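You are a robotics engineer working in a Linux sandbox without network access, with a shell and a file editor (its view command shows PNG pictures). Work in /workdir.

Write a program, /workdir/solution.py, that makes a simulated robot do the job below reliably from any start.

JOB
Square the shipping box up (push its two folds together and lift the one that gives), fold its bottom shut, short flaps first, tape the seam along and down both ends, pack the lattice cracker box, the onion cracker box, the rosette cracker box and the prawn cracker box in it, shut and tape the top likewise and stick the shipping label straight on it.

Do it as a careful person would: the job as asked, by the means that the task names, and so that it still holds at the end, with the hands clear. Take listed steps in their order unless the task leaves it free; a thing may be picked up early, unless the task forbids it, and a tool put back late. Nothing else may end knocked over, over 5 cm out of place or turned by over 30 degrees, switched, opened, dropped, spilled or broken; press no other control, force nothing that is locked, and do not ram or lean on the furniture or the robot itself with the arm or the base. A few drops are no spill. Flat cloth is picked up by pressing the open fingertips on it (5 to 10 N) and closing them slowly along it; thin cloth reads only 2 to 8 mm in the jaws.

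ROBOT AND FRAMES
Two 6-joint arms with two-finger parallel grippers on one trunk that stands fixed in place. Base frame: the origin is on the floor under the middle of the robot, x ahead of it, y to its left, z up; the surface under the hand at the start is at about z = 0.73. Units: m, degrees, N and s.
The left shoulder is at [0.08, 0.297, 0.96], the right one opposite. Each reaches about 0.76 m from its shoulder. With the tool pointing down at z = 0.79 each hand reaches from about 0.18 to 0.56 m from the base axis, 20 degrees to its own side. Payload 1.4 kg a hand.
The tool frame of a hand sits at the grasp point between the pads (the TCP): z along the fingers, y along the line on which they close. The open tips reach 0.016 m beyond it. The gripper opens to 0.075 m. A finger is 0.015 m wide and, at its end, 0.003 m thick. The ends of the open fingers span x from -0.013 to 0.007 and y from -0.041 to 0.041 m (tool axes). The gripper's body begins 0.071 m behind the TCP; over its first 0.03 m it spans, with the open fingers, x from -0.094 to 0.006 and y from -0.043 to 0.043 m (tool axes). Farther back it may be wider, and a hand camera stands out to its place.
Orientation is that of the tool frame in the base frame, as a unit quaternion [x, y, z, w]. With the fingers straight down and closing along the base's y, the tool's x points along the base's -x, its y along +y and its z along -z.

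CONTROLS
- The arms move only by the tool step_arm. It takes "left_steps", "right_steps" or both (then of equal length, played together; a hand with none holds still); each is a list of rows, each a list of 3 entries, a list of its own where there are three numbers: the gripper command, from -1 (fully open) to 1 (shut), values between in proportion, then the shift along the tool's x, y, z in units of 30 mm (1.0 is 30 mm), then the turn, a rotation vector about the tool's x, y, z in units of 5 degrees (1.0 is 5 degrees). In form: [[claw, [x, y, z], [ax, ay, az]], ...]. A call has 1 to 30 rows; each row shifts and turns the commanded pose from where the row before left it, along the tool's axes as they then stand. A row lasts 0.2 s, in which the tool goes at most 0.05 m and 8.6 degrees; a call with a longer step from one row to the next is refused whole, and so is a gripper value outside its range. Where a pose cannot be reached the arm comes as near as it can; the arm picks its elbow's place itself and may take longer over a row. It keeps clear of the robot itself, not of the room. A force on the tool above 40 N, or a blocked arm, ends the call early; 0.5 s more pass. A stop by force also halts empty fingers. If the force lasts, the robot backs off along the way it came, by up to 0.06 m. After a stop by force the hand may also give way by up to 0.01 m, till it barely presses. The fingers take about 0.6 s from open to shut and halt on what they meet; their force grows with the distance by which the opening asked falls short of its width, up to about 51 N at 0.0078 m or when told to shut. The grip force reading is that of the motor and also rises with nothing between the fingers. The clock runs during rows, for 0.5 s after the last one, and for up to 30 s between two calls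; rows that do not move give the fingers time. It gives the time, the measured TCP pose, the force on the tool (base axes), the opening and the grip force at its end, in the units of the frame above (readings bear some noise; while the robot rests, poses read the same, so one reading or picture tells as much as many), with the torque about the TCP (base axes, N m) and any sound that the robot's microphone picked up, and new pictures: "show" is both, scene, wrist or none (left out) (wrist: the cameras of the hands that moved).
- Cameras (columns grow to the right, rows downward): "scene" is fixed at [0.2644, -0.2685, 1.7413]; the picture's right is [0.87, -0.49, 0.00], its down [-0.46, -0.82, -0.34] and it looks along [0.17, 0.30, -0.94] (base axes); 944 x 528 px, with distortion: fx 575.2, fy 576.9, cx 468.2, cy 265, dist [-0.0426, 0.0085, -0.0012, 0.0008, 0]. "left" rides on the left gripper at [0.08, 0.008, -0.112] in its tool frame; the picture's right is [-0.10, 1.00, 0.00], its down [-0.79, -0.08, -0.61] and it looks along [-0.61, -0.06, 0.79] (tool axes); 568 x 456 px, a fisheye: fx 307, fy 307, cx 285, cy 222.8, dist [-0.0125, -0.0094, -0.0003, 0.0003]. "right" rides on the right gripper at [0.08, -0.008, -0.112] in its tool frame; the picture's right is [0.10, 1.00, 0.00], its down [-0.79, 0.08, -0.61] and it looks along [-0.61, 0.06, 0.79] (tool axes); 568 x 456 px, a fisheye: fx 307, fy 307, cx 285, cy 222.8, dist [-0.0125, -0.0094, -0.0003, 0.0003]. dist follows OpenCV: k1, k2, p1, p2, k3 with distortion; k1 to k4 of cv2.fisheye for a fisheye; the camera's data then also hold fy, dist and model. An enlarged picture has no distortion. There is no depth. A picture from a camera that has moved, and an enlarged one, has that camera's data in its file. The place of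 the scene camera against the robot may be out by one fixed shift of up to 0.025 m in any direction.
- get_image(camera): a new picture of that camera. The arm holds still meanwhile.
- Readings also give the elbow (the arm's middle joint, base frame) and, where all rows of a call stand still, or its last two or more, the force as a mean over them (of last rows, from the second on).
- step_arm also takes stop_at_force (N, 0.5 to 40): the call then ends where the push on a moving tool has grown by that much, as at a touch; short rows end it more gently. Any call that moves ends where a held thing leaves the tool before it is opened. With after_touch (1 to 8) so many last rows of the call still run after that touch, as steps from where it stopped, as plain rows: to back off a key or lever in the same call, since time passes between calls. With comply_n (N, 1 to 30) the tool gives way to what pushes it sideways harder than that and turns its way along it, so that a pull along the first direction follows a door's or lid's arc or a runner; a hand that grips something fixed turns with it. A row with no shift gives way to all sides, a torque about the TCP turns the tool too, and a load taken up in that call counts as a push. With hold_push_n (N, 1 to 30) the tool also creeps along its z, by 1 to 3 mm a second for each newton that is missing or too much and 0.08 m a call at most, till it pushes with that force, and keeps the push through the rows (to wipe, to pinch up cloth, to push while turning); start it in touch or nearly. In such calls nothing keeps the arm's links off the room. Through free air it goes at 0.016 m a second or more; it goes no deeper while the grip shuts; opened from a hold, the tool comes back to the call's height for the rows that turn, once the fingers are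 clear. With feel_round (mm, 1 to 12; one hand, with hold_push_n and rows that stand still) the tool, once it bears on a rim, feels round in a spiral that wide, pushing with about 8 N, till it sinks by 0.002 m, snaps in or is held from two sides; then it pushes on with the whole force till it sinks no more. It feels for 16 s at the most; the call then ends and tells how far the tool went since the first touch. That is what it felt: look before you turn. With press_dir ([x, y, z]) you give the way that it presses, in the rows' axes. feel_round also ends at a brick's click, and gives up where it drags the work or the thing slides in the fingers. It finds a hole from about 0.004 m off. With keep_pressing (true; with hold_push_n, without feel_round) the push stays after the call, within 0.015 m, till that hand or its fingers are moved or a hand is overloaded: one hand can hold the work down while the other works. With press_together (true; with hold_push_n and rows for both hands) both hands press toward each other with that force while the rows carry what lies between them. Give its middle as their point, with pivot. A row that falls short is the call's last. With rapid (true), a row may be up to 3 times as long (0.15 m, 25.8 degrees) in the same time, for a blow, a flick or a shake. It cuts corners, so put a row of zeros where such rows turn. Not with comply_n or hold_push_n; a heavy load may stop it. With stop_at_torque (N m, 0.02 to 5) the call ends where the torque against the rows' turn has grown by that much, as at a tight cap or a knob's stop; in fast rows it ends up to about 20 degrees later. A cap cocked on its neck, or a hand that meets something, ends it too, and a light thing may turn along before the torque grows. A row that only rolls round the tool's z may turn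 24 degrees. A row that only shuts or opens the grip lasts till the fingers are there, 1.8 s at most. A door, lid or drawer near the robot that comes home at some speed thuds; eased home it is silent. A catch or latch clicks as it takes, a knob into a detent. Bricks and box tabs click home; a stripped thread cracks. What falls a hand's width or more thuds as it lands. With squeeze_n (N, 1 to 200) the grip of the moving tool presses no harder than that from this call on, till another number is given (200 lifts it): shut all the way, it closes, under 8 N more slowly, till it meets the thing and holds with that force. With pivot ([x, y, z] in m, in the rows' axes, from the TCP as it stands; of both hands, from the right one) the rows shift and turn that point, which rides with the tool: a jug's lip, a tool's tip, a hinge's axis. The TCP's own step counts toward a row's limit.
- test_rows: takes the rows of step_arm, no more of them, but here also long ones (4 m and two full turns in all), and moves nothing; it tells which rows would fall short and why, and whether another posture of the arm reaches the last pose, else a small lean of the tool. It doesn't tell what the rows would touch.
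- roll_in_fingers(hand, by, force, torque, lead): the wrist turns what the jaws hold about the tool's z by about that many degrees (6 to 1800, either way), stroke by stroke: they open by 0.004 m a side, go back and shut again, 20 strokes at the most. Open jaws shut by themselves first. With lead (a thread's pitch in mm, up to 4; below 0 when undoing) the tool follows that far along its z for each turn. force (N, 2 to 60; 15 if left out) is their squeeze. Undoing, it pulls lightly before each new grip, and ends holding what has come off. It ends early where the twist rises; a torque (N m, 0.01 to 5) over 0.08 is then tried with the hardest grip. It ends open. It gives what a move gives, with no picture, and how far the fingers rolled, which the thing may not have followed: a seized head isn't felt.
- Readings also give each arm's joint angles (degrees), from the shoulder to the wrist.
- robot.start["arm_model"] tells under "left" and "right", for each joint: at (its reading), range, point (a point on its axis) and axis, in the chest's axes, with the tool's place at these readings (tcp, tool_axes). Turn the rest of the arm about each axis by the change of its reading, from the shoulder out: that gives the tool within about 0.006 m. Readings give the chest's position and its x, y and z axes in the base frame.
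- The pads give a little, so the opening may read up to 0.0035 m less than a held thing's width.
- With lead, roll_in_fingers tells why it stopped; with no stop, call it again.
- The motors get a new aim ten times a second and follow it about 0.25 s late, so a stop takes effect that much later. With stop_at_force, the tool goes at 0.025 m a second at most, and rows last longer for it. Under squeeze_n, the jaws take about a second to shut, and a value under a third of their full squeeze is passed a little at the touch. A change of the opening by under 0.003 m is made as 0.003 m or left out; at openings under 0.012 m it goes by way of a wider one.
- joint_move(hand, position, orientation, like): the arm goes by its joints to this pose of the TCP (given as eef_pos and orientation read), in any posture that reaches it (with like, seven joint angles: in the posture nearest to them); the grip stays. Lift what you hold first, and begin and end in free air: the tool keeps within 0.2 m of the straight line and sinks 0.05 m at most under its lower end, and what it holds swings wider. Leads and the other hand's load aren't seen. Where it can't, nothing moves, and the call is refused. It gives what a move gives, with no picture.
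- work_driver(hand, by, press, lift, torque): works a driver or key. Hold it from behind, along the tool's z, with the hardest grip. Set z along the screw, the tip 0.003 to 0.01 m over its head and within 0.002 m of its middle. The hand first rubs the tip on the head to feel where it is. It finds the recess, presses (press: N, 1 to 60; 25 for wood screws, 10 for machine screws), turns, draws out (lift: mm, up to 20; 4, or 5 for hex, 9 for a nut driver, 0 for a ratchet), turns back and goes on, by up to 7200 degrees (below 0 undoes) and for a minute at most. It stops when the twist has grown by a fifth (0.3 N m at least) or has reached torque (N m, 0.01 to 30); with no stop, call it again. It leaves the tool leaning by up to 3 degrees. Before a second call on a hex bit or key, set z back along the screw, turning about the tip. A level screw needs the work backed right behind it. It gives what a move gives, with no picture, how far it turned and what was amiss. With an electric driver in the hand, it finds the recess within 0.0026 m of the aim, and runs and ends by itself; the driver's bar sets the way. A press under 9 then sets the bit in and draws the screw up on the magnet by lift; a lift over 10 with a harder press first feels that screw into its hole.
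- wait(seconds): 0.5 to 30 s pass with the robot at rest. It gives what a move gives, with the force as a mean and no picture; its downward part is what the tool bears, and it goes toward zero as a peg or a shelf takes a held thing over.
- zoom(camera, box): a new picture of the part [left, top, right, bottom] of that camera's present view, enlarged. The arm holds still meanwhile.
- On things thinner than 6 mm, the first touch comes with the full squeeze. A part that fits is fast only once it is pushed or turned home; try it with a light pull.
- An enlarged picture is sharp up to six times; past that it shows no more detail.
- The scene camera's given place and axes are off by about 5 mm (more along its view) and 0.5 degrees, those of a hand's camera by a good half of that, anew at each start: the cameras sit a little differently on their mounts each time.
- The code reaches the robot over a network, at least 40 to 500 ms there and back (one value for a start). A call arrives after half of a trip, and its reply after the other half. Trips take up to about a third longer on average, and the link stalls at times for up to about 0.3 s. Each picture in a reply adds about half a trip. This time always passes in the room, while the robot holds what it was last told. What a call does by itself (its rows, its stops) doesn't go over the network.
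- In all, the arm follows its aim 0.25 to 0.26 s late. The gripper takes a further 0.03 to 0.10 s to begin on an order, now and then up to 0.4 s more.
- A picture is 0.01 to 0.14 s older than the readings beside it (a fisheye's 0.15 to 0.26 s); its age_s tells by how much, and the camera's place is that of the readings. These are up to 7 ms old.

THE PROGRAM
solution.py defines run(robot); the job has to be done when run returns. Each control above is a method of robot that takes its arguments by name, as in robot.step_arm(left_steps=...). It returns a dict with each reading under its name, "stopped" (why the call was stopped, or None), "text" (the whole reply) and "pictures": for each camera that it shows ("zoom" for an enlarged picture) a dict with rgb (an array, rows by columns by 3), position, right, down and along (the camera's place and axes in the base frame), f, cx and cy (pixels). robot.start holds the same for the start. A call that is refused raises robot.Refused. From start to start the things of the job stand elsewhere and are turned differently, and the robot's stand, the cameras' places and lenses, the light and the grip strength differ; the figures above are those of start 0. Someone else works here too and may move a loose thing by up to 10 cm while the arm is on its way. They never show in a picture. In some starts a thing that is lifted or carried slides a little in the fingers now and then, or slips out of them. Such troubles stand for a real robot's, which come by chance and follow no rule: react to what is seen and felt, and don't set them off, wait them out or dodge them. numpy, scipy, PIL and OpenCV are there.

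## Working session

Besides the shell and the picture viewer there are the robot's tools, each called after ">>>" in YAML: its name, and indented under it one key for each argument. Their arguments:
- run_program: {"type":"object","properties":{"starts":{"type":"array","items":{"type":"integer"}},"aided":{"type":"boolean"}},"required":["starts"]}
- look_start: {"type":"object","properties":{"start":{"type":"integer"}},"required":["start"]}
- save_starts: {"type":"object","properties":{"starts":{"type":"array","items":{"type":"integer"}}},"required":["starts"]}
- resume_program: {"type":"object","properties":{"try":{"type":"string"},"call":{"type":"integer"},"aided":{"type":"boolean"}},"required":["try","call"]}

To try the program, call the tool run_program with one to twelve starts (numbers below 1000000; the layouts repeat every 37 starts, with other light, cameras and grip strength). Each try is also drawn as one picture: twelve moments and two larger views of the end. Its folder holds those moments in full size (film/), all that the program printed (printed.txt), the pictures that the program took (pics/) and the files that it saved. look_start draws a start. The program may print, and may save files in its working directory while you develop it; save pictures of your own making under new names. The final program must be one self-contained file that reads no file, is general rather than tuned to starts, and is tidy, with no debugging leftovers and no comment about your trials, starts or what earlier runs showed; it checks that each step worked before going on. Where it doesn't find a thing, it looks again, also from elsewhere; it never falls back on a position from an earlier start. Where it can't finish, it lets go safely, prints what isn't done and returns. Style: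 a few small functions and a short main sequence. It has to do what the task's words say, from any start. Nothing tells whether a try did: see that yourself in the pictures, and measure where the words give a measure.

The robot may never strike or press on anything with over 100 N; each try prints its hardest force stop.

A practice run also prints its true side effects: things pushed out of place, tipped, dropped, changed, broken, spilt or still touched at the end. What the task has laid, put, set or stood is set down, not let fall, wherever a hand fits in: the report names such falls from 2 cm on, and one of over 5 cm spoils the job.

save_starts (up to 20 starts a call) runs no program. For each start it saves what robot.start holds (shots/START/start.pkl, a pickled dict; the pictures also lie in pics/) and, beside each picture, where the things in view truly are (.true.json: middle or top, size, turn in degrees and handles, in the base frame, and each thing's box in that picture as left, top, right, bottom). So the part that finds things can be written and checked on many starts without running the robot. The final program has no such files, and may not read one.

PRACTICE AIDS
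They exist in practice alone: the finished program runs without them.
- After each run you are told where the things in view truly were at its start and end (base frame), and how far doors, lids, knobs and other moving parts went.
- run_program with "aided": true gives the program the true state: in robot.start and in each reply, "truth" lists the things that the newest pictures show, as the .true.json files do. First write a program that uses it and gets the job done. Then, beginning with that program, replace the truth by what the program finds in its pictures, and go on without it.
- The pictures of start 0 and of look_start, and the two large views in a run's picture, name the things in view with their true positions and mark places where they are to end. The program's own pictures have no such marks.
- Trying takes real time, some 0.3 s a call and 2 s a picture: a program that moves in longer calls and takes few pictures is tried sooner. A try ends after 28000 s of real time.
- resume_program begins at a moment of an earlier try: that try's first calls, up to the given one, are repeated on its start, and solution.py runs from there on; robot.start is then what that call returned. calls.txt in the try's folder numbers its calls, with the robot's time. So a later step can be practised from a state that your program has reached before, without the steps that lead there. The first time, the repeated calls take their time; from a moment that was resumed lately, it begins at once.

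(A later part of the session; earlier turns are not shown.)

```bash
cd /workdir; cat src/g_fold.py src/h_tape.py src/i_flip.py src/j_pack.py src/k_label.py src/x_main.py
```

```text
# ---------------------------------------------------------------- folding

def short_flap_station(box, first):
    """The short flaps are folded beginning with the arm first."""
    second = box.rig.other(first)
    goals = [(second, flap_grip(second.side, -1)), (first, end_grip(first.side))] + [(box.rig.left, end_grip(1, angle)) for angle in (0, 58)]
    for arm in box.rig.arms:
        goals += [(arm, on_short_flap(arm.side, 0)), (arm, (on_short_flap(arm.side, 60), 4 * arm.side * X - 6 * Z))]
    goals += [(arm, (on_short_flap(arm.side, 165), -4 * arm.side * X)) for arm in box.rig.arms if arm.side > 0 or arm is first]
    z = STANDING if first.side < 0 else UPRIGHT
    return Station(box.scene, z, (0.45, -0.08, -85), range(-21, 22, 7), goals)


def bend_short_flap(box, arm, aside):
    """Bends a short flap far down into the box, so that it springs back to level; returns whether it did.

    The push is made aside, by the wall that is held, since it would otherwise shear the box and jam the flap.
    """
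    rig, (other, wall, _), side = box.rig, box.grip, arm.side
    B, e, this = box.wall(wall), side * X, np.arange(4) == (LEFT if side > 0 else RIGHT)
    held = inverse(B) @ other.pose

    def on(angle):
        return on_short_flap(side, angle, aside)

    def push(angle, tries):
        force = np.interp(angle, (0, 20, 60, 80), (1, 4, 4, 2)) * spin(1, side * angle) @ e
        rig.settle({arm: (on(angle), force), other: (held, -force * X)}, B, tries, slack=0.025)

    def look(angle, *or_else):
        box.shear, box.T, box.upper = 89, B, np.where(this, angle, box.upper)
        box.look(0.012, 5, np.where(this, 15, 4), or_else)

    box.scene.transit(arm, B @ shifted(on(0), -(0.035 + 0.12 * toward(box.shear)[0]) * e), 0.062)
    rig.go({arm: shifted(on(0), -0.02 * e)}, B, speed=0.012)
    for angle in (0, 12, 22, 32):
        push(angle, 2)
    look(28, dict(shear=107, T=B @ skew(107, -wall), upper=np.where(this, 13, box.upper)))
    if box.shear > 99 and box.empty:
        rig.go({arm: shifted(on(0), -0.07 * e), other: held}, B, speed=0.015)
        box.shear, box.T = 72, B @ skew(72, -wall)
        return False
    for angle, tries in ((45, 3), (60, 1), (80, 1)):
        push(angle, tries)
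    rig.go({arm: [on(110), (on(140), -2 * e), (on(166), -4 * e)], other: [held, (held, 2 * e), (held, 4 * e)]}, B, speed=0.012)
    for _ in range(5):
        deep = shifted(on(166), (inverse(B) @ other.pose - held)[:3, 3] * [1, 1, 0])
        if (inverse(B) @ arm.pose - deep)[:3, 3] @ e < 0.002:
            break
        rig.go({arm: (deep, -4 * e), other: (held, 4 * e)}, B, 1, 0.03)
    rig.go({arm: [on(140), on(110), on(80), on(50), shifted(on(30), -0.03 * e + 0.025 * Z)], other: held}, B, speed=0.02)
    look(88, *[dict(upper=np.where(this, angle, box.upper)) for angle in (15, 50)])
    return box.upper[this] > 78


def fold_short_flap(box, arm, asides):
    check(any(bend_short_flap(box, arm, aside) for aside in asides), "a short flap would not stay down")


def trap_short_flap(box):
    """Holds the right flap down on the load while the far flap swings over it."""
    rig, (left, right), B = box.rig, box.rig.arms, box.T
    held = inverse(B) @ left.pose @ inverse(end_grip(1))
    box.scene.transit(right, B @ shifted(holding_short_flap(0), 0.04 * X), 0)
    for angle in (0, 15, 30, 45, 60, 80, 97):
        rig.settle({right: holding_short_flap(angle), left: held @ end_grip(1)}, B)
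    for angle in (20, 40, 60):
        rig.settle({right: holding_short_flap(97), left: held @ end_grip(1, angle)}, B)
    rig.go({right: [holding_short_flap(80), holding_short_flap(50), shifted(holding_short_flap(30), (0.05, 0, 0.01))]}, B, speed=0.015)
    box.upper[[RIGHT, FAR]] = 86, 58


def fold_short_flaps(box):
    """Each short flap is pushed against a hold on the long flap that keeps the box square."""
    empty = box.empty
    first, second = box.rig.arms[::-1] if empty else box.rig.arms
    box.take(second, -1, lambda angle: flap_grip(second.side, -1, angle))
    goal = short_flap_station(box, first).best()[0]
    box.scene.watch(first, goal)
    box.carry(goal @ skew(box.shear, 1))
    box.look()
    if empty:
        square(box)
    fold_short_flap(box, first, (-0.029, -0.034, -0.038) if empty else (-0.022,) * 3)
    box.take(first, 1, lambda angle: end_grip(first.side, angle))
    box.leave(second)
    if empty:
        fold_short_flap(box, second, (0, 0, 0))
        box.take(second, 1, lambda angle: end_grip(1, angle))
        box.leave(first)
        held = box.rig.left.pose @ inverse(end_grip(1, box.upper[FAR]))
        for angle in (20, 40, 60):
            box.rig.settle({second: end_grip(1, angle)}, held)
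        box.upper[FAR] = 58
    else:
        trap_short_flap(box)
    box.look()
    check(box.upper[[LEFT, RIGHT]].min() > 75 and box.upper[FAR] > 40, "the short flaps are not under the far flap")
    box.hold(box.rig.left, 1)


def taping_station(box, z):
    left, right = box.rig.arms
    gunner = holding(copy.copy(right), "gun", TAPING_GRIP)
    goals = [(left, end_grip(1, 58)), (left, end_grip(1, 28)), (right, on_near_flap(0)), (right, (on_near_flap(90), -11 * Z)),
             (left, on_far_flap(15, 0.06)), (left, (on_far_flap(88, 0.044), -10 * Z)), (left, (on_lid(0), -14 * Z))]
    goals += [(gunner, (rolling(x, height, tilt) @ TAPING_GRIP, np.array(force))) for x, height, tilt, force in (
        (0.145, -0.05, -15, (0, 0, 0)), (0.14, 0.03, -15, (0, 0, 0)), (0, 0.012, 0, (0, 0, -7)), (-0.09, 0.012, 50, (0, 0, -5)),
        (-0.15, -0.055, 50, (0, 0, 0)), (-0.125, -0.055, 32, (4, 0, 0)))]
    goals += [] if z == STANDING else [(left, laying(1)[:, None]), (right, on_label(0.025, 0))]
    return Station(box.scene, z, (0.47, -0.12, -40), range(-24, 19, 6), goals)


def fold_long_flaps(box):
    """Turns the box by its far flap, folds the near flap and ends with the left hand pressing on both."""
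    scene, rig, (left, right) = box.scene, box.rig, box.rig.arms
    goal = taping_station(box, STANDING if box.empty else UPRIGHT).best()[0]
    scene.watch(right, goal)
    box.carry(goal, 0.003)
    box.look()
    B = box.T
    held = inverse(B) @ left.pose @ inverse(end_grip(1, 58))
    scene.transit(right, B @ shifted(on_near_flap(0), -0.035 * Y), 0.06)
    for near, far in ((0, 58), (15, 58), (30, 58), (42, 45), (56, 28), (72, 28), (88, 28)):
        force = min(7, near / 2) * spin(0, -near) @ Y
        rig.settle({right: (on_near_flap(near), force), left: (held @ end_grip(1, far), -0.8 * force[1] * Y)}, B, 4, 0.004, slack=0.03)
    rig.settle({right: (on_near_flap(90), -11 * Z)}, B, learn=0.7, touching=[right])
    box.leave(left)
    box.upper[[NEAR, FAR]] = 88, 27
    box.look(bend=(2, 2, 8, 8))
    check(box.upper[NEAR] > 70, "the near flap did not go down")
    B = box.T
    scene.transit(left, B @ raised(on_far_flap(15, 0.06), 0.045), 0.06)
    for angle, width in ((15, 0.06), (32, 0.06), (48, 0.05), (64, 0.044), (80, 0.044)):
        left.jaws = width
        rig.settle({left: on_far_flap(angle, width)}, B, slack=0.027)
    rig.settle({left: (on_far_flap(88, 0.044), -10 * Z)}, B, learn=0.5, touching=[left])
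    T = inverse(B) @ right.pose
    rig.go({right: [T, raised(T, 0.03), shifted(T, (0, -0.06, 0.07))]}, B, speed=0.02)
    box.upper[:] = 90
    box.look(bend=(1, 1, 8, 8))
    check(box.upper.min() > 80, "the long flaps are not held down")


# ---------------------------------------------------------------- taping

def tape(box):
    """Rolls one strip up the right end, along the seam and down the left end; returns whether it was heard to stay whole."""
    scene, rig, (left, right), B = box.scene, box.rig, box.rig.arms, box.T
    held = pose((inverse(B) @ left.pose)[:3, 3], on_far_flap(88, 0.044)[:3, :3])

    def roll(x, z, tilt, push=(0, 0, 0), y=0., learn=0.4, speed=0.015, **holding):
        goals = {right: (rolling(x, z, tilt, y) @ TAPING_GRIP, np.array(push)), **{left: goal for goal in holding.values()}}
        rig.go(goals, B, learn, touching=[arm for arm in goals if goals[arm][1].any()], speed=speed)
        return place(inverse(B) @ right.pose, right.tip) - LID * Z

    def hover(x, z, tilt, y=0.):
        rig.settle({right: rolling(x, z, tilt, y) @ TAPING_GRIP}, B, 4, 0.004, 0.7, 0.015)

    scene.transit(right, B @ rolling(0.1, 0.05, -15, -0.05) @ TAPING_GRIP, speed=0.025)
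    hover(0.085, 0.025, -15, -0.055)
    B = raised(B, roll(0.085, 0.008, -15, -4 * Z, -0.055, speed=0.006)[2] - 0.012)
    roll(0.1, 0.03, -15, y=-0.04)
    roll(0.15, 0.02, -15)
    hover(0.14, -0.043, -15)
    rig.heard = ""
    for z in (-0.043, -0.025, -0.008):
        x = roll(0.122, z, -15, -4.5 * X)[0]
    sounds, rig.heard = [rig.heard], ""
    roll(x + 0.016, -0.01, -15)
    roll(x + 0.016, 0.024, -15)
    hover(x - 0.018, 0.02, -15)
    for x, tilt in ((x - 0.018, -15), (0.07, -10), (0.04, -5), (0.015, 0)):
        roll(x, 0.012, tilt, -7 * Z)
    rig.go({left: [held, raised(held, 0.03), shifted(held, (-0.06, 0.1, 0.06))]}, box.T, speed=0.015)
    scene.transit(left, box.T @ backed(on_lid(0.04), 0.03), 0)
    for x, tilt in ((-0.015, 15), (-0.045, 32), (-0.075, 48)):
        roll(x, 0.012, tilt, -7 * Z)
    rig.settle({left: on_lid(0.025)}, box.T)
    rig.go({left: (on_lid(0.002), -14 * Z)}, box.T, 0.5, touching=[left], speed=0.008)
    top = roll(-0.09, 0.012, 50, -5 * Z)[2]
    for x in np.arange(-0.1, -0.16, -0.01):
        x, _, z = roll(x, 0.012, 50, -4 * Z, learn=0.2)
        if z < top - 0.008:
            break
    B = raised(B, top - 0.012)
    hover(x - 0.008, -0.014, 50)
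    sounds, rig.heard = sounds + [rig.heard], ""
    for z in (-0.014, -0.034, -0.052):
        x = roll(x + 0.004, z, 50, 4.5 * X, lid=(on_lid(0.002), -14 * Z - 3 * X))[0] - 0.004
    sounds.append(rig.heard)
    for tilt in (40, 32, 25):
        if "snap" not in rig.heard:
            roll(x + 0.004, -0.052, tilt, 4 * X)
    roll(x - 0.035, -0.05, 35, lid=(on_lid(0.002), -8 * Z))
    roll(x - 0.04, 0.05, 35)
    T = inverse(box.T) @ left.pose
    rig.go({left: [T, raised(T, 0.03), shifted(T, (-0.04, 0.04, 0.05))]}, box.T, speed=0.015)
    return all("rip" in heard for heard in sounds) and "snap" not in sounds[1]


def take_gun(scene):
    """Takes the gun up for taping, and returns the frame in which it lay."""
    for _ in range(6):
        if readiness(scene, "gun")[1] < 3:
            clear_away(scene, "gun")
        elif take(scene, scene.rig.right, "gun", TAPING_GRIP):
            return scene.aside["gun"]
    raise Trouble("the tape gun could not be taken up")


def tape_seam(box):
    scene = box.scene
    G = take_gun(scene)
    whole = tape(box)
    scene.watch(box.rig.left, box.T)
    put(scene, box.rig.right, "gun", G, TAPING_GRIP)
    box.look(0.03, 1, 3)
    check(whole and box.upper.min() > 80, "the tape does not hold the seam")


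# ---------------------------------------------------------------- turning over

TURNED = pose((-0.024, 0, UPRIGHT - STANDING))
ON_END = pose((-0.03, 0, -0.017), spin(1, -90))


def turning_station(box):
    goals = [(arm, shifted(clamps(arm.side)[[0, 3, 7]], gap * arm.side * Y)) for arm in box.rig.arms for gap in (-0.015, 0.03)]
    return Station(box.scene, STANDING, (0.42, -0.12, -15), range(-18, 19, 6), goals, grid((-0.17, 0, 0.15), (-0.08, 0, 0.08), [0]))


def roll_over(box):
    """Lifts the box between two fingertips, rolls it over its right end and sets it down on its bottom."""
    scene, rig = box.scene, box.rig
    slide(box, turning_station(box), grid((-0.085, 0, 0.085), (-0.06, 0.06), [LID - 0.002]))
    ways = {}
    for arm in rig.arms:
        T = clamps(arm.side)
        score = [arm.ease(box.T, goal, scene.blocks("box"), 0, TABLE) for goal in ((T, -9 * arm.side * Y), shifted(T[[0, -1]], 0.03 * arm.side * Y))]
        ways[arm] = T[:, np.vstack(score).min(0).argmax()]

    def hands(stage, gap=0., force=0.):
        return {arm: (shifted(way[stage], gap * arm.side * Y), -force * arm.side * Y) for arm, way in ways.items()}

    for _ in range(3):
        for arm, (T, _) in hands(0, 0.035).items():
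            scene.transit(arm, box.T @ T, 0)
        if box.look(0.015, 1, 1) < 0.02:
            break
    rig.settle(hands(0, 0.015), box.T)
    rig.go(hands(0, 0, 3), box.T, 0.6, touching=rig.arms, speed=0.008)
    for stage in range(8):
        rig.go(hands(stage, 0, 9), box.T, 0.6, touching=rig.arms, speed=0.012, turn=5)
        if length(rig.left.pose[:3, 3] - rig.right.pose[:3, 3]) < 0.17:
            break
    rig.go(hands(stage), box.T, speed=0.01)
    rig.go(hands(stage, 0.035), box.T, speed=0.015)
    others = [dict(T=box.T, upper=box.upper, lower=box.lower), dict(T=box.T @ ON_END)]
    box.T, box.upper, box.lower = box.T @ TURNED, np.zeros(4), np.full(4, 90.)
    for arm in rig.arms:
        scene.watch(arm, box.T)
    box.look(0.03, 1, 2, others)


def turn_over(box):
    for _ in range(4):
        if box.empty:
            roll_over(box)
    check(not box.empty, "the box would not turn over")
    goal = packing_station(box).best()[0]
    way, blocks = np.array([blend(box.T, goal, share) for share in (0, 0.5, 1)]), box.scene.blocks("box")
    arm, wall = max(itertools.product(box.rig.arms, (-1, 1)), key=lambda by: by[0].ease(way, flap_grip(by[0].side, by[1]), blocks).min())
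    box.take(arm, wall, lambda angle: flap_grip(arm.side, wall, angle))
    box.carry(goal, 0.006 if box.T[2, 2] > 0.7 else 0.03)
    box.leave(arm)
    box.scene.watch(box.rig.right, goal)
    box.look(0.02, 1)


# ---------------------------------------------------------------- packing

SLOTS = ((1, -0.027), (-1, -0.027), (1, 0.011), (-1, 0.011))


def packing_station(box):
    left, right = box.rig.arms
    goals = [(right, flap_grip(-1, -1)), (right, raised(flap_grip(-1, -1), 0.03)), (left, in_box(0.045, 0, 0.178))]
    goals += [(left, in_box(0.058, 0.045 * side, z, 9 * side)) for side in (1, -1) for z in (-0.027, 0.08)]
    return Station(box.scene, UPRIGHT, (0.44, -0.02, -80), range(-14, 36, 7), goals)


def stow(box, name, side, z):
    """Lets the cracker box in the left hand down along a long wall at the right end; returns whether it got there."""
    scene, rig, left = box.scene, box.rig, box.rig.left

    def go(x, y, height, lean=0, tries=1, **options):
        rig.settle({left: in_box(x, side * y, height, side * lean)}, box.T, tries, **options)

    for _ in range(3):
        scene.transit(left, box.T @ in_box(0.045, 0, 0.178), speed=0.025)
        if not still_held(scene, left, name):
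            return False
        if box.look(0.015, 1, 3) < 0.02:
            break
    go(0.045, 0, 0.135, tries=2)
    go(0.058, 0, 0.13, tries=2, tolerance=0.003)
    go(0.058, 0.02, z + 0.075, 8, learn=0.3)
    go(0.058, 0.046, z + 0.05, 10, 2, slack=0.025)
    go(0.058, 0.044, z + 0.012, 8, 2, slack=0.025)
    go(0.058, 0.042, z - 0.003, 6, learn=0.3, speed=0.007)
    left.carry(None)
    rig.grip(left, 0.063)
    rig.go({left: [in_box(0.058, 0.04 * side, z + 0.04, 8 * side), in_box(0.055, 0.02 * side, 0.09), in_box(0.05, 0, 0.175)]}, box.T, speed=0.02)
    return True


def pack(box):
    scene, left, waiting = box.scene, box.rig.left, list(CRACKERS)
    for _ in range(20):
        grip, score, name = max(((*readiness(scene, name), name) for name in waiting), key=lambda choice: choice[1])
        if score < 1:
            clear_away(scene, min(waiting, key=lambda name: length((scene.at[name][:3, 3] - left.axis))))
        elif take(scene, left, name, grip) and stow(box, name, *SLOTS[-len(waiting)]):
            waiting.remove(name)
        if not waiting:
            scene.watch(left, box.T)
            return box.look(0.015, 1, 3)
    raise Trouble("the %s cracker box could not be packed" % waiting[0])


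# ---------------------------------------------------------------- the label

LABEL_Y = 0.027


def laying(roll):
    """The hand's poses that lay the hanging label on the box, and that back away from it."""
    return np.array([pose((x, LABEL_Y, 0.049 + z), flat_hand(pitch, roll)) for x, z, pitch in (
        (-0.03, 0.085, 72), (-0.032, 0.065, 74), (-0.043, 0.045, 78), (-0.052, 0.025, 80), (-0.056, 0.014, 80),
        (-0.085, 0.014, 80), (-0.1, 0.03, 72))])


def on_label(x, z):
    return tip_at((x, LABEL_Y, 0.049 + z), down(90, 40), STRAIGHT_EDGE)


def label_in(scene, T, reach):
    """Looks for the label about a frame; returns its spot in that frame, if it shows."""
    fit = Fit(lambda x: moved(T @ level(x, 0), sheet(0, 0, 0.057, 0.038)), ["label"], np.zeros(3), (reach, reach, 500 * reach),
              scene.views(T[:3, 3]), reach, 0.008)
    return fit.x if fit.share > 0.55 else None


def take_label(scene):
    """Pinches the end of the label that stands out from its feeder and peels it off; returns the hand's roll."""
    rig, left = scene.rig, scene.rig.left
    for _ in range(4):
        pitch, roll = grid((72, 64), (1, -1)).T
        grips = pose((-0.057, 0, 0.004), flat_hand(pitch, roll))
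        ease = [left.ease(scene.at["label"], T, scene.blocks("label"), 0.03) for T in (grips, shifted(grips, -0.05 * X), raised(grips, 0.1))]
        best = (np.minimum(np.min(ease, 0), 8) + roll).argmax()
        grip = grips[best]
        scene.transit(left, scene.at["label"] @ shifted(grip, (-0.05, 0, 0.01)), 0.03)
        if scene.recheck("label") > 0.02:
            continue
        L = scene.at["label"]
        rig.settle({left: shifted(grip, -0.04 * X)}, L, 3, 0.002)
        rig.settle({left: grip}, L, 3, 0.002)
        rig.grip(left, 0, 4, squeeze_n=200)
        rig.go({left: [shifted(grip, d) for d in ((0, 0, 0.01), (0.005, 0, 0.025), (0.01, 0, 0.05), (0, 0, 0.1))]}, L, 0.3, speed=0.006)
        left.carry([[0, 0, 0.06, 0.05]])
        return roll[best]
    raise Trouble("the label does not stay in place")


def stick_label(box):
    scene, rig, (left, right) = box.scene, box.rig, box.rig.arms
    scene.watch(right, box.T)
    way = laying(take_label(scene))
    for _ in range(3):
        scene.transit(left, box.T @ raised(way[0], 0.02), speed=0.02)
        if box.look(0.015, 1, 1) < 0.02:
            break
    B = box.T
    left.carry(None)
    for T in way[:5]:
        rig.settle({left: T}, B, tolerance=0.003)
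    scene.transit(right, B @ on_label(0.025, 0.05), 0.03)
    rig.settle({right: on_label(0.025, 0.02)}, B)
    rig.go({right: (on_label(0.025, 0), -8 * Z)}, B, 0.5, touching=[right], speed=0.008)
    rig.grip(left, 0.012)
    rig.go({left: list(way[5:])}, B, 0.3, speed=0.006)
    scene.park(left)
    for x in (0.04, 0, -0.04):
        rig.go({right: (on_label(x, 0), -7 * Z)}, B, 0.5, touching=[right], speed=0.008)
    rig.go({right: [right.pose, raised(right.pose, 0.05)]}, speed=0.015)
    scene.watch(right, B)
    box.look(0.015, 1, 1)
    spot = label_in(scene, box.T @ pose((0, LABEL_Y, LID)), 0.015)
    check(spot is not None and abs(spot[2]) < 8, "the label does not lie straight on the box")


# ---------------------------------------------------------------- the job

def make_room(box):
    """Moves the things that are in the way of the work, or that the left hand cannot reach."""
    scene, rig = box.scene, box.rig
    stations = [opening_station(box), standing_station(box), turning_station(box), packing_station(box)]
    stations += [short_flap_station(box, arm) for arm in rig.arms] + [taping_station(box, z) for z in (STANDING, UPRIGHT)]
    if readiness(scene, "gun")[1] < 3:
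        clear_away(scene, "gun")
    for station in stations:
        ideal, best = station.best(LOOSE)
        hindering = LOOSE if station.best()[1] < min(7, best - 2) else ()
        for name in sorted(hindering, key=lambda name: -length((scene.at[name] - ideal)[:3, 3])):
            others = tuple(other for other in hindering if other != name)
            hindering = others if station.best(others)[1] >= min(7, best - 2) else hindering
        for name in hindering:
            clear_away(scene, name)
    for name in CRACKERS:
        alone = copy.copy(scene)
        alone.at, alone.box = {key: T for key, T in scene.at.items() if key == name or key not in CRACKERS}, None
        if slanted(alone, rig.left, name, scene.at[name], CRACKER_GRIPS)[1].max() < 1:
            clear_away(scene, name)


def tidy_up(box):
    scene = box.scene
    scene.park(box.rig.left)
    for _ in range(3):
        if apart(scene.at["gun"], scene.home["gun"]) > 0.025:
            move(scene, "gun", scene.home["gun"][None], 0)
    scene.park(box.rig.right)


STEPS = (make_room, unfold, stand_up, fold_short_flaps, fold_long_flaps, tape_seam, turn_over, pack,
         fold_short_flaps, fold_long_flaps, tape_seam, stick_label, tidy_up)


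def run(robot):
    scene = Scene(Rig(robot))
    scene.survey()
    box = Box(scene, scene.at.pop("flat") @ LYING, 2)
    for step in STEPS:
        step(box)
```

```bash
cd /workdir; cat src/y_dev.py src/z_main.py; cat dev/l.sh; cat /tmp/ed.py /tmp/h2.py /tmp/p1.py
```

```text
import builtins, pickle, time as _time, traceback, io, glob, re
np.set_printoptions(precision=3, suppress=True, linewidth=220)
_log = open("log.txt", "w")
def log(*a, **k):
    builtins.print(*a, **k, file=_log); _log.flush()
TRUTH = {}
class Spy:
    def __init__(s, robot):
        s.r, s.start, s.Refused, s.t = robot, robot.start, robot.Refused, 0; s.note(robot.start); SPY[:] = [s]
    def note(s, r):
        for t in r.get("truth", []): TRUTH[t["name"]] = dict(t, when=s.r._n)
        s.t = r.get("time", s.t); s.last = r if "left_contact_force" in r else getattr(s, "last", None)
        if r.get("stopped"): log(" STOP", s.r._n - 1, r["stopped"][3:70], end="")
        if r.get("heard"): log(" <%s>" % re.sub("[^a-z]+", " ", str(r["heard"])).strip()[:24], end="")
        for l in r["text"].split("\n"):
            if "out of reach" in l: log(" SHORT", s.r._n - 1, l[:1], l[l.find("("):][:90].replace("the ", ""), end="")
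        return r
    def __getattr__(s, name):
        return lambda **k: s.note(getattr(s.r, name)(**k))
SPY = []
def now(): return "#%d" % (SPY[0].r._n - 1)
def fresh(name):
    t = TRUTH.get(name); return t if t and t["when"] >= SPY[0].r._n - 3 else None
def true_spot(name):
    if name == "flat":
        i = TRUTH.get("shipping box inside"); return i and np.r_[(np.array(i["top"]) + 0.08 * toward(i["yaw"]) + 0.045 * toward(i["yaw"] + 90))[:2], i["yaw"]]
    t = TRUTH.get(dict(label="shipping label", gun="red tape gun").get(name, name + " cracker box"))
    if not t: return None
    if name == "gun": return np.r_[(np.array(t["centre"]) + spin(2, t["yaw"]) @ [-0.0934, -0.017, 0])[:2], t["yaw"]]
    return np.r_[t["centre"][:2], t["yaw"] + 90 * (name == "label")]
def off(name, T):
    t = true_spot(name)
    if t is None: return sp(T) if name != "leaflet" else ""
    d = spot_of(T) - t; return "%.0f,%.0f/%.0f" % (d[0] * 1000, d[1] * 1000, wrapped(d[2]))
def ints(v): return ",".join("-" if x is None else "%.0f" % x for x in v)
def sp(T): s = spot_of(T); return "(%.3f,%.3f,%.0f)" % tuple(s)
def true_box(empty=True):
    """true frame in the bottom-up convention (or top-up), shear, upper angles"""
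    w = [t["now"] if n != "back" else 180 - t["now"] for n in ("left", "right", "back") for t in [fresh("shipping box %s wall" % n)] if t]
    sh = w[0] if w else 90; F = carton(sh); P, Q, ang = [], [], [None] * 4
    for k, n in enumerate(("left", "right", "front", "back")):
        t = fresh("shipping box %s wall" % n) or (n == "front" and fresh("shipping box"))
        if t: P.append(F[3 * k, 0]); Q.append(t["centre"])
        for j, end in ((1, "bottom"), (2, "top")):
            t = fresh("shipping box %s %s flap" % (n, end))
            if t:
                P.append(F[3 * k + j, 0] - F[3 * k + j, 2]); Q.append(t["pivot"])
                if (j == 1) == empty: ang[k if empty or k > 1 else 1 - k] = t["now"]
    if len(P) < 3 or np.linalg.svd(P - np.mean(P, 0))[1][1] < 0.01: return None, sh, ang
    P, Q = np.array(P), np.array(Q); R = Rotation.align_vectors(Q - Q.mean(0), P - P.mean(0))[0].as_matrix()
    T = pose(Q.mean(0) - R @ P.mean(0), R)
    return (T, sh, ang) if empty else (T @ pose(R=spin(1, 180)), 180 - sh, ang)
def box_truth(box, ref=None):
    T, sh, ang = true_box(box.empty); out = "T%.0f[%s]" % (sh, ints(ang))
    if T is None: return out
    if ref is None: d = difference(box.T, T); return out + " e%s/%.0f" % (ints(d[3:] * 1000), d[2])
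    D = inverse(ref) @ T; return out + " @%s/%s" % (ints(D[:3, 3] * 1000), ints(difference(D, pose())[:3])) + (" P%s th%.0f" % (" ".join(ints(place(inverse(T) @ a.pose, a.tip) * 1000) for a in box.rig.arms), np.degrees(np.arccos(T[2, 2]))) if "PTS" in TRACE else "")
TRACE = set(); _go = Rig.go
def go(s, goals, within=pose(), *a, **k):
    st = [f for f in traceback.extract_stack() if f.name not in ("go", "settle", "<listcomp>")][-1:]; st = [f for f in st if f.name in TRACE]
    if not st: return _go(s, goals, within, *a, **k)
    e = _go(s, goals, within, *a, **dict(k, show="scene")); out = ""
    for arm, way in goals.items():
        T = goal_in(within, way[-1] if isinstance(way, list) else way)[0]; R = within[:3, :3]
        out += " %s%s f%s" % (arm.name[0], ints((place(arm.pose, arm.tip) - place(T, arm.tip)) @ R * 1000), ints(np.array(SPY[0].last[arm.name + "_contact_force"]) @ R))
    log("\n ", now(), "L%d" % st[-1].lineno, out, box_truth(BOX[0], within), end=""); return e
Rig.go = go; BOX = []
class _P(pickle.Pickler):
    def persistent_id(s, o):
        if isinstance(o, Spy): return "robot"
        if isinstance(o, type) and globals().get(o.__name__) is o: return o.__name__
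def _make(cls): return cls.__new__(cls)
def save(scene, tag):
    objs = dict(scene=scene, rig=scene.rig, left=scene.rig.left, right=scene.rig.right, box=scene.box)
    def enc(v):
        for k, o in objs.items():
            if o is not None and v is o: return "@" + k
        return type(v)(map(enc, v)) if isinstance(v, (tuple, list)) else v
    n = SPY[0].r._n - 1
    pickle.dump(dict({k: {a: enc(v) for a, v in vars(o).items() if a != "robot"} for k, o in objs.items() if o}, t=SPY[0].t), open(f"state_{tag}.pkl", "wb"))
    log(f"\n== {tag} {STEPS[tag % 13].__name__} #{n} t={SPY[0].t:.0f}", end="")
def restore(robot, data):
    objs = {k: _make(c) for k, c in dict(scene=Scene, rig=Rig, left=Arm, right=Arm, box=Box).items() if k in data}
    def dec(v):
        return objs[v[1:]] if isinstance(v, str) and v[:1] == "@" else type(v)(map(dec, v)) if isinstance(v, (tuple, list)) else v
    for k, o in objs.items(): vars(o).update({a: dec(v) for a, v in data[k].items()})
    for h in ("left", "right"):
        if "mount" in data[h]: objs[h].camera, objs[h].seat = data[h]["mount"], np.zeros(6)
    objs["rig"].robot = Spy(robot); return objs["scene"]
_find = Scene.find
def find(s, name, views, spots=None):
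    before = dict(s.at); ok = _find(s, name, views, spots); log("", name[:3], ok and off(name, s.at[name]), end=";"); FINDS.append(0)
    pickle.dump(dict(name=name, at=before, after=s.at.get(name), ok=ok, spots=None if spots is None else np.float16(spots), true=true_spot(name), views=dumped(views)), open("find_%s_%d.pkl" % (now()[1:], len(FINDS)), "wb"))
    return ok
FINDS = []
def dumped(views): return [(v.T, v.spread, np.packbits(v.free > 0.5), v.tag) for v in views]
Scene.find = find
_Fit = Fit.__init__
def _init(s, *a, **k): _Fit(s, *a, **k); LAST[:] = [s]
LAST = []; Fit.__init__ = _init
_look = Box.look; _fit = Box.fit; SH = []
def fit(s, views, *a): r = _fit(s, views, *a); SH.append((r, views, LAST[0])); return r
def tcp_shifts(rig, fit):
    out = ""
    for v, n in zip(fit.views, fit.nudges):
        for a in rig.arms:
            if v.tag[1] == a.name: p = place(inverse(a.mount), 0 * X); out += " %s%s" % (a.name[0], ints((place(nudged(v.T, n), p) - place(v.T, p)) * 1000))
    return out
Box.fit = fit
def look(s, *a, **k):
    guess = copy.copy(s); name = traceback.extract_stack()[-2].name; ok = False; SH.clear()
    try: d = _look(s, *a, **k); ok = True; return d
    finally:
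        log("\n", now(), name[:9], sp(s.T), "mv%.0f" % (length(s.T[:3, 3] - guess.T[:3, 3]) * 1000), "%.0f[%s]" % (s.shear, ints(s.upper)), "/".join("%.0f" % (100 * r[0]) for r in SH), box_truth(s) + tcp_shifts(s.rig, max(SH, key=lambda r: r[0])[2]), "" if ok else "FAILED", end="")
        pickle.dump(dict(T=guess.T, shear=guess.shear, upper=guess.upper, lower=guess.lower, a=a, k=k, truth={n: t for n in TRUTH for t in [fresh(n)] if t},
                         views=dumped(SH[0][1])), open("look_%s.pkl" % now()[1:], "wb"))
Box.look = look
_view = Scene.view
def view(s, arm=None, *a, **k):
    v = _view(s, arm, *a, **k); name = arm.name if arm else "scene"; v.tag = (int(v.picture["rgb"][::7, ::7].sum()), name, s.tone.get(name, 0.)); return v
_send = Rig.send
def send(s, ways, options):
    stopped = _send(s, ways, options); row = int(re.search(r"row (\d+)", stopped).group(1)) - 1 if stopped and "row" in stopped else -1
    for arm, way in ways.items():
        d = difference(way[min(row, len(way) - 1)], arm.reading)
        if length(d[3:]) > 0.06 or stopped: log(" [%s gap%.0f/%.0f q%s f%.0f]" % (arm.name[0], length(d[3:]) * 1000, length(d[:3]), ints(arm.ik(way[min(row, len(way) - 1)]) - arm.ik(arm.reading)), length(np.array(SPY[0].last[arm.name + "_contact_force"]))), end="")
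    if stopped and "TEXT" in TRACE: log(stopped)
    return stopped
Rig.send = send
Scene.view = view
_best = Station.best
def best(s, *a, **k):
    T, score = _best(s, *a, **k)
    if traceback.extract_stack()[-2].name != "make_room": log(" spot", sp(T), "%.0f" % score, end="")
    return T, score
Station.best = best
_take, _put = take, put
def take(scene, arm, name, grip):
    log("\n", now(), "take", arm.name[0], name[:3], "%.0f" % slanted(scene, arm, name, scene.at[name], grip[None])[1][0], end=""); r = _take(scene, arm, name, grip); log(" w%.0f" % (arm.width * 1000), r, end=""); return r
def put(scene, arm, name, T, grip):
    log("\n", now(), "put", name[:3], sp(T), end=""); return _put(scene, arm, name, T, grip)
_label_in = label_in
def label_in(scene, T, reach):
    r = _label_in(scene, T, reach); t = fresh("shipping label"); log("\n", now(), "label_in", r, "%.2f" % LAST[0].share, t and (ints(place(inverse(T), np.array(t["centre"])) * 1000), "%.0f" % wrapped(t["yaw"] + 90 - heading_of(T), 180)), end=""); return r

def run(robot):
    try:
        if RESUME:
            states = [pickle.load(open(f, "rb")) for r in RESUME[0].split(",") for f in glob.glob("/workdir/runs/%s_start*/state_%d.pkl" % (r, RESUME[1]))]
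            scene = restore(robot, min(states, key=lambda d: sum(length(d[h]["reading"][:3, 3] - robot.start[h + "_eef_pos"]) for h in ("left", "right")) + abs(d["t"] - robot.start["time"]) * 1e-4)); first = RESUME[1]
        else:
            scene = Scene(Rig(Spy(robot))); scene.survey(); log("\n", *[n[:3] + " " + off(n, T) + ";" for n, T in scene.at.items()], end="")
            Box(scene, scene.at.pop("flat") @ LYING, 2); first = 0
        BOX[:] = [scene.box]
        for i in range(first, LAST_STEP + 1):
            save(scene, i); STEPS[i](scene.box)
        save(scene, LAST_STEP + 1)
    except Exception as e:
        log("\n", now(), "EXC", repr(e), *["%s:%d" % (f.name, f.lineno) for f in traceback.extract_tb(e.__traceback__)[1:]]); scene.view()
    log()
#!/bin/bash
# l.sh RUN [tail lines] [starts]
cd /workdir/runs; r=$1; n=${2:-12}; shift; shift
for d in ${r}_start*; do s=${d#*start}; if [ $# -gt 0 ] && [[ ! " $* " =~ " $s " ]]; then continue; fi; echo "--- $s"; tail -n $n $d/log.txt | cut -c1-${W:-230}; done
def sub(p,*pairs):
    p=p if p[0]=='/' else '/workdir/src/'+p; s=open(p).read()
    for a,b in pairs:
        assert a in s,(p,a); s=s.replace(a,b)
    open(p,'w').write(s)
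def between(p,a,b,new):
    p=p if p[0]=='/' else '/workdir/src/'+p; s=open(p).read(); i=s.index(a); j=s.index(b,i) if b else len(s); open(p,'w').write(s[:i]+new+s[j:])
import os,sys,glob,json,pickle,time; os.chdir('/tmp')
from PIL import Image
exec(''.join(open(f).read() for f in sorted(glob.glob('/workdir/src/[a-x]_*.py'))))
np.set_printoptions(precision=3,suppress=True,linewidth=200)
def tile(ims,cols,w,out='/workdir/pics/a.png'):
    ims=[cv2.resize(i,(w,int(i.shape[0]*w/i.shape[1])),interpolation=cv2.INTER_AREA) for i in ims]; h=max(i.shape[0] for i in ims); o=np.zeros((h*-(-len(ims)//cols),w*cols,3),np.uint8)
    for k,i in enumerate(ims): o[k//cols*h:k//cols*h+len(i),k%cols*w:k%cols*w+w]=i
    Image.fromarray(o).save(out)
def loadpic(f):
    p=json.load(open(f[:-4]+'.json')); p['rgb']=np.array(Image.open(f).convert('RGB')); p['dist']=np.array(p.get('dist',[0]*5)); return p
def draw(view,fits=(),r=1):
    im=np.ascontiguousarray(view.picture['rgb']).copy(); im[view.free<0.5]=im[view.free<0.5]//2+np.array([0,0,60],np.uint8)
    for f in fits:
        for e in f.edges():
            if e.view is view:
                for (u,v),o in zip(e.uv,e.outline): cv2.circle(im,(int(round(u)),int(round(v))),r,(255,0,0) if o else (0,255,255),-1)
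    return im
class Fake:
    class Refused(Exception): pass
    def __init__(s,n): s.start=pickle.load(open(f'/workdir/shots/{n}/start.pkl','rb'))
    def get_image(s,camera): return s.start
    def step_arm(s,**k):
        for h in('left','right'):
            if h+'_steps' in k:
                T=pose(s.start[h+'_eef_pos'],Rotation.from_quat(s.start[h+'_orientation']).as_matrix())
                for g,d,w in k[h+'_steps']: T=T@pose(np.array(d)*0.03,Rotation.from_rotvec(np.array(w)*5,degrees=True).as_matrix())
                s.start[h+'_eef_pos']=T[:3,3]; s.start[h+'_orientation']=Rotation.from_matrix(T[:3,:3]).as_quat(); s.start[h+'_grip_width']=(1-g)*0.0375
        return s.start
HS={}
def hashed(d):
    if d not in HS: HS[d]={int(np.array(Image.open(g).convert('RGB'))[::7,::7].sum()):g for g in glob.glob(d+'/pics/*.png')}
    return HS[d]
def undump(d,views):
    out=[]
    for T,spread,free,(n,name,tone) in views:
        f=hashed(d)[n]
        v=View(loadpic(f),T,(1,1),tone); v.spread=spread; v.free=np.unpackbits(free)[:v.free.size].reshape(v.free.shape).astype(np.float32); v.file=f; out.append(v)
    return out
exec(open('/tmp/h2.py').read())
LAY=pickle.load(open('/tmp/layouts.pkl','rb')); LAY[31]['table']=np.array([0.357,-0.38,-45]); LAY[31]['leaflet']=np.array([0.44,-0.53,-45]); LAY[36]['leaflet']=np.array([0.55,-0.42,-41])
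for n,(x,y,a) in {6:(0.037,-0.524,-14),21:(0.076,-0.527,-23),28:(0.155,-0.478,-41),31:(0.108,-0.497,-45)}.items(): LAY[n]['gun']=np.r_[(np.array([x,y,0])+spin(2,a)@[-0.0934,-0.017,0])[:2],a]
def mk(n):
    s=Scene(Rig(Fake(n))); s.at={k:level(v,THINGS[k][1]) for k,v in LAY[n].items()}; return s
```

```bash
cd /tmp; cat dry.py | head -70; time python3 dry.py 0 14 16 25 2>&1 | tail -30
```

```text
# dry run: ideal arms, perfect vision; reports low joint margins / clearances per call site
exec(open('/tmp/p1.py').read())
import traceback
OUT=[]; SEEN={}
def site():
    st=[f for f in traceback.extract_stack() if f.filename=='<string>' and f.name not in('go','settle','transit','play','send','park','grip','roll','hover','<module>','job','dgo','dtransit','site','note','dbest','main','close_and_tape','push','dcheck')]
    return '>'.join(f.name for f in st[-2:])+':%d'%st[-1].lineno if st else ''
def note(kind,v):
    k=(site(),kind); SEEN[k]=min(SEEN.get(k,99),v)
_go=Rig.go; _push=Arm.pushing
def dplay(s,ways,**o):
    for arm,way in ways.items():
        arm.aim=arm.sent=way[-1]; arm.q=arm.ik(way[-1]); st=site()
        arm.width=arm.jaws if arm.jaws>0 else W[0] if len(arm.held)>1 or any(f.name=='take' and f.filename!='<string>' for f in traceback.extract_stack()) else 0.002
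        if 'tape' in st: s.heard+=' rip'
def dgo(s,goals,within=pose(),learn=0.,slack=0.04,touching=(),**o):
    ways={}
    for arm,way in goals.items():
        way=[goal_in(within,g) for g in(way if isinstance(way,list) else[way])]; ways[arm]=[T for T,f in way]
        m=[float(arm.margin(T,f)) for T,f in way]; T,f=way[int(np.argmin(m))]; q=arm.pushing(T,f)
        note(arm.name[0]+'J%d'%(np.minimum(q-LIMITS[0],LIMITS[1]-q).argmin()+1),min(m))
    dplay(s,ways)
    for arm in ways:
        note(arm.name[0]+'x',5+500*float(arm.clearance(np.array(ways[arm]),SC[0].blocks('box','flat','label' if 'label' in site() else '',*(LOOSE if 'take:' in site() or 'put:' in site() else ())),floor=0.6).min()))
    c,r=s.left.spheres(); note('arms',5+500*float((length(c[:,None]-s.right.spheres()[0])-s.right.spheres()[1]-r[:,None]).min()))
    return 0.
Rig.play=dplay; Rig.go=dgo
_tr=Rig.transit
def dtransit(s,arm,goal,blocks,width=None,speed=0.04):
    arm.jaws=arm.jaws if width is None else width
    way=arm.route(goal,blocks,s.other(arm).spheres()) if ROUTE else [goal]
    note(arm.name[0]+'T',5+500*float(arm.clearance(np.array(way),blocks,arm.jaws).min())); s.go({arm:way})
Rig.transit=dtransit
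Box.look=lambda s,*a,**k:0.; Scene.recheck=lambda s,n:0.; Scene.survey=lambda s:[s.park(a) for a in s.rig.arms]
_best=Station.best
def dbest(*a,**k):
    T,sc=_best(*a,**k)
    if 'make_room' not in site() and (sc<7 or '-v' in sys.argv): OUT.append('%s(%.2f,%.2f,%.0f)=%.0f'%(site().split('>')[-1][:6],*spot_of(T),sc))
    return T,sc
Station.best=dbest
_take,_put=take,put; W=[0]
def take(s,arm,name,g):
    W[0]=0.022 if name=='gun' else 0.053; sc=slanted(s,arm,name,s.at[name],g[None])[1][0]
    if sc<3 or 'move' in site(): OUT.append('%s:%s=%.0f'%(arm.name[0],name[:3],sc))
    return _take(s,arm,name,g)
def put(s,arm,name,T,g):
    if 'move' in site(): OUT.append('>(%.2f,%.2f,%.0f)=%.0f'%(*spot_of(T),slanted(s,arm,name,T,g[None])[1][0]))
    return _put(s,arm,name,T,g)
def dcheck(c,m):
    if not c and not any(w in m for w in('slipped from','stay square','fell flat')): raise Trouble(m)
check=dcheck
_pr=prise
def prise(box):
    F=box.T@inverse(LYING); box.T,box.shear=F@PRISED,25
ROUTE='-r' in sys.argv; SC=[]
for n in [int(a) for a in sys.argv[1:] if a[0]!='-']:
    s=mk(n); SC[:]=[s]; OUT.clear(); SEEN.clear(); t=time.time(); end='ok'
    try:
        s.survey(); s.home=dict(s.at); step=None; box=Box(s,s.at.pop('flat')@LYING,2)
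        for step in STEPS: step(box)
    except Trouble as e: end=f'TROUBLE {step.__name__}: {e}'
    print(n,end,'%.0fs'%(time.time()-t),' '.join(OUT)); print('   ','; '.join(f'{k[0]} {k[1]} {v:.0f}' for k,v in SEEN.items() if v<2))
0 TROUBLE stick_label: the label does not lie straight on the box 7s r:gun=8 >(0.35,-0.60,30)=8 l:lat=2 l:ros=2 l:oni=8 >(0.35,0.33,-150)=8 l:pra=8 >(0.32,0.33,90)=8
    fold_short_flaps>square:1551 rJ6 -2; fold_short_flaps>take:1363 rJ4 -1; fold_short_flaps>leave:1379 rJ4 -1
14 TROUBLE stick_label: the label does not lie straight on the box 4s r:gun=8 >(0.45,-0.60,30)=8
    fold_short_flaps>square:1551 rJ6 -2; fold_short_flaps>take:1363 rJ4 -1; fold_short_flaps>leave:1379 rJ4 -1
16 TROUBLE stick_label: the label does not lie straight on the box 7s r:gun=8 >(0.35,-0.60,30)=8 r:gun=8 >(0.35,-0.60,30)=8 slide:(0.48,-0.16,-82)=1
    fold_short_flaps>square:1551 rJ6 -1
25 TROUBLE stick_label: the label does not lie straight on the box 3s r:gun=8 >(0.48,-0.60,40)=8 l:pra=1
    fold_short_flaps>square:1551 rJ6 2; tape_seam>tape:1737 lJ3 -6; tape_seam>tape:1759 lJ3 -3
real	0m22.325s
user	0m22.100s
sys	0m0.283s
```

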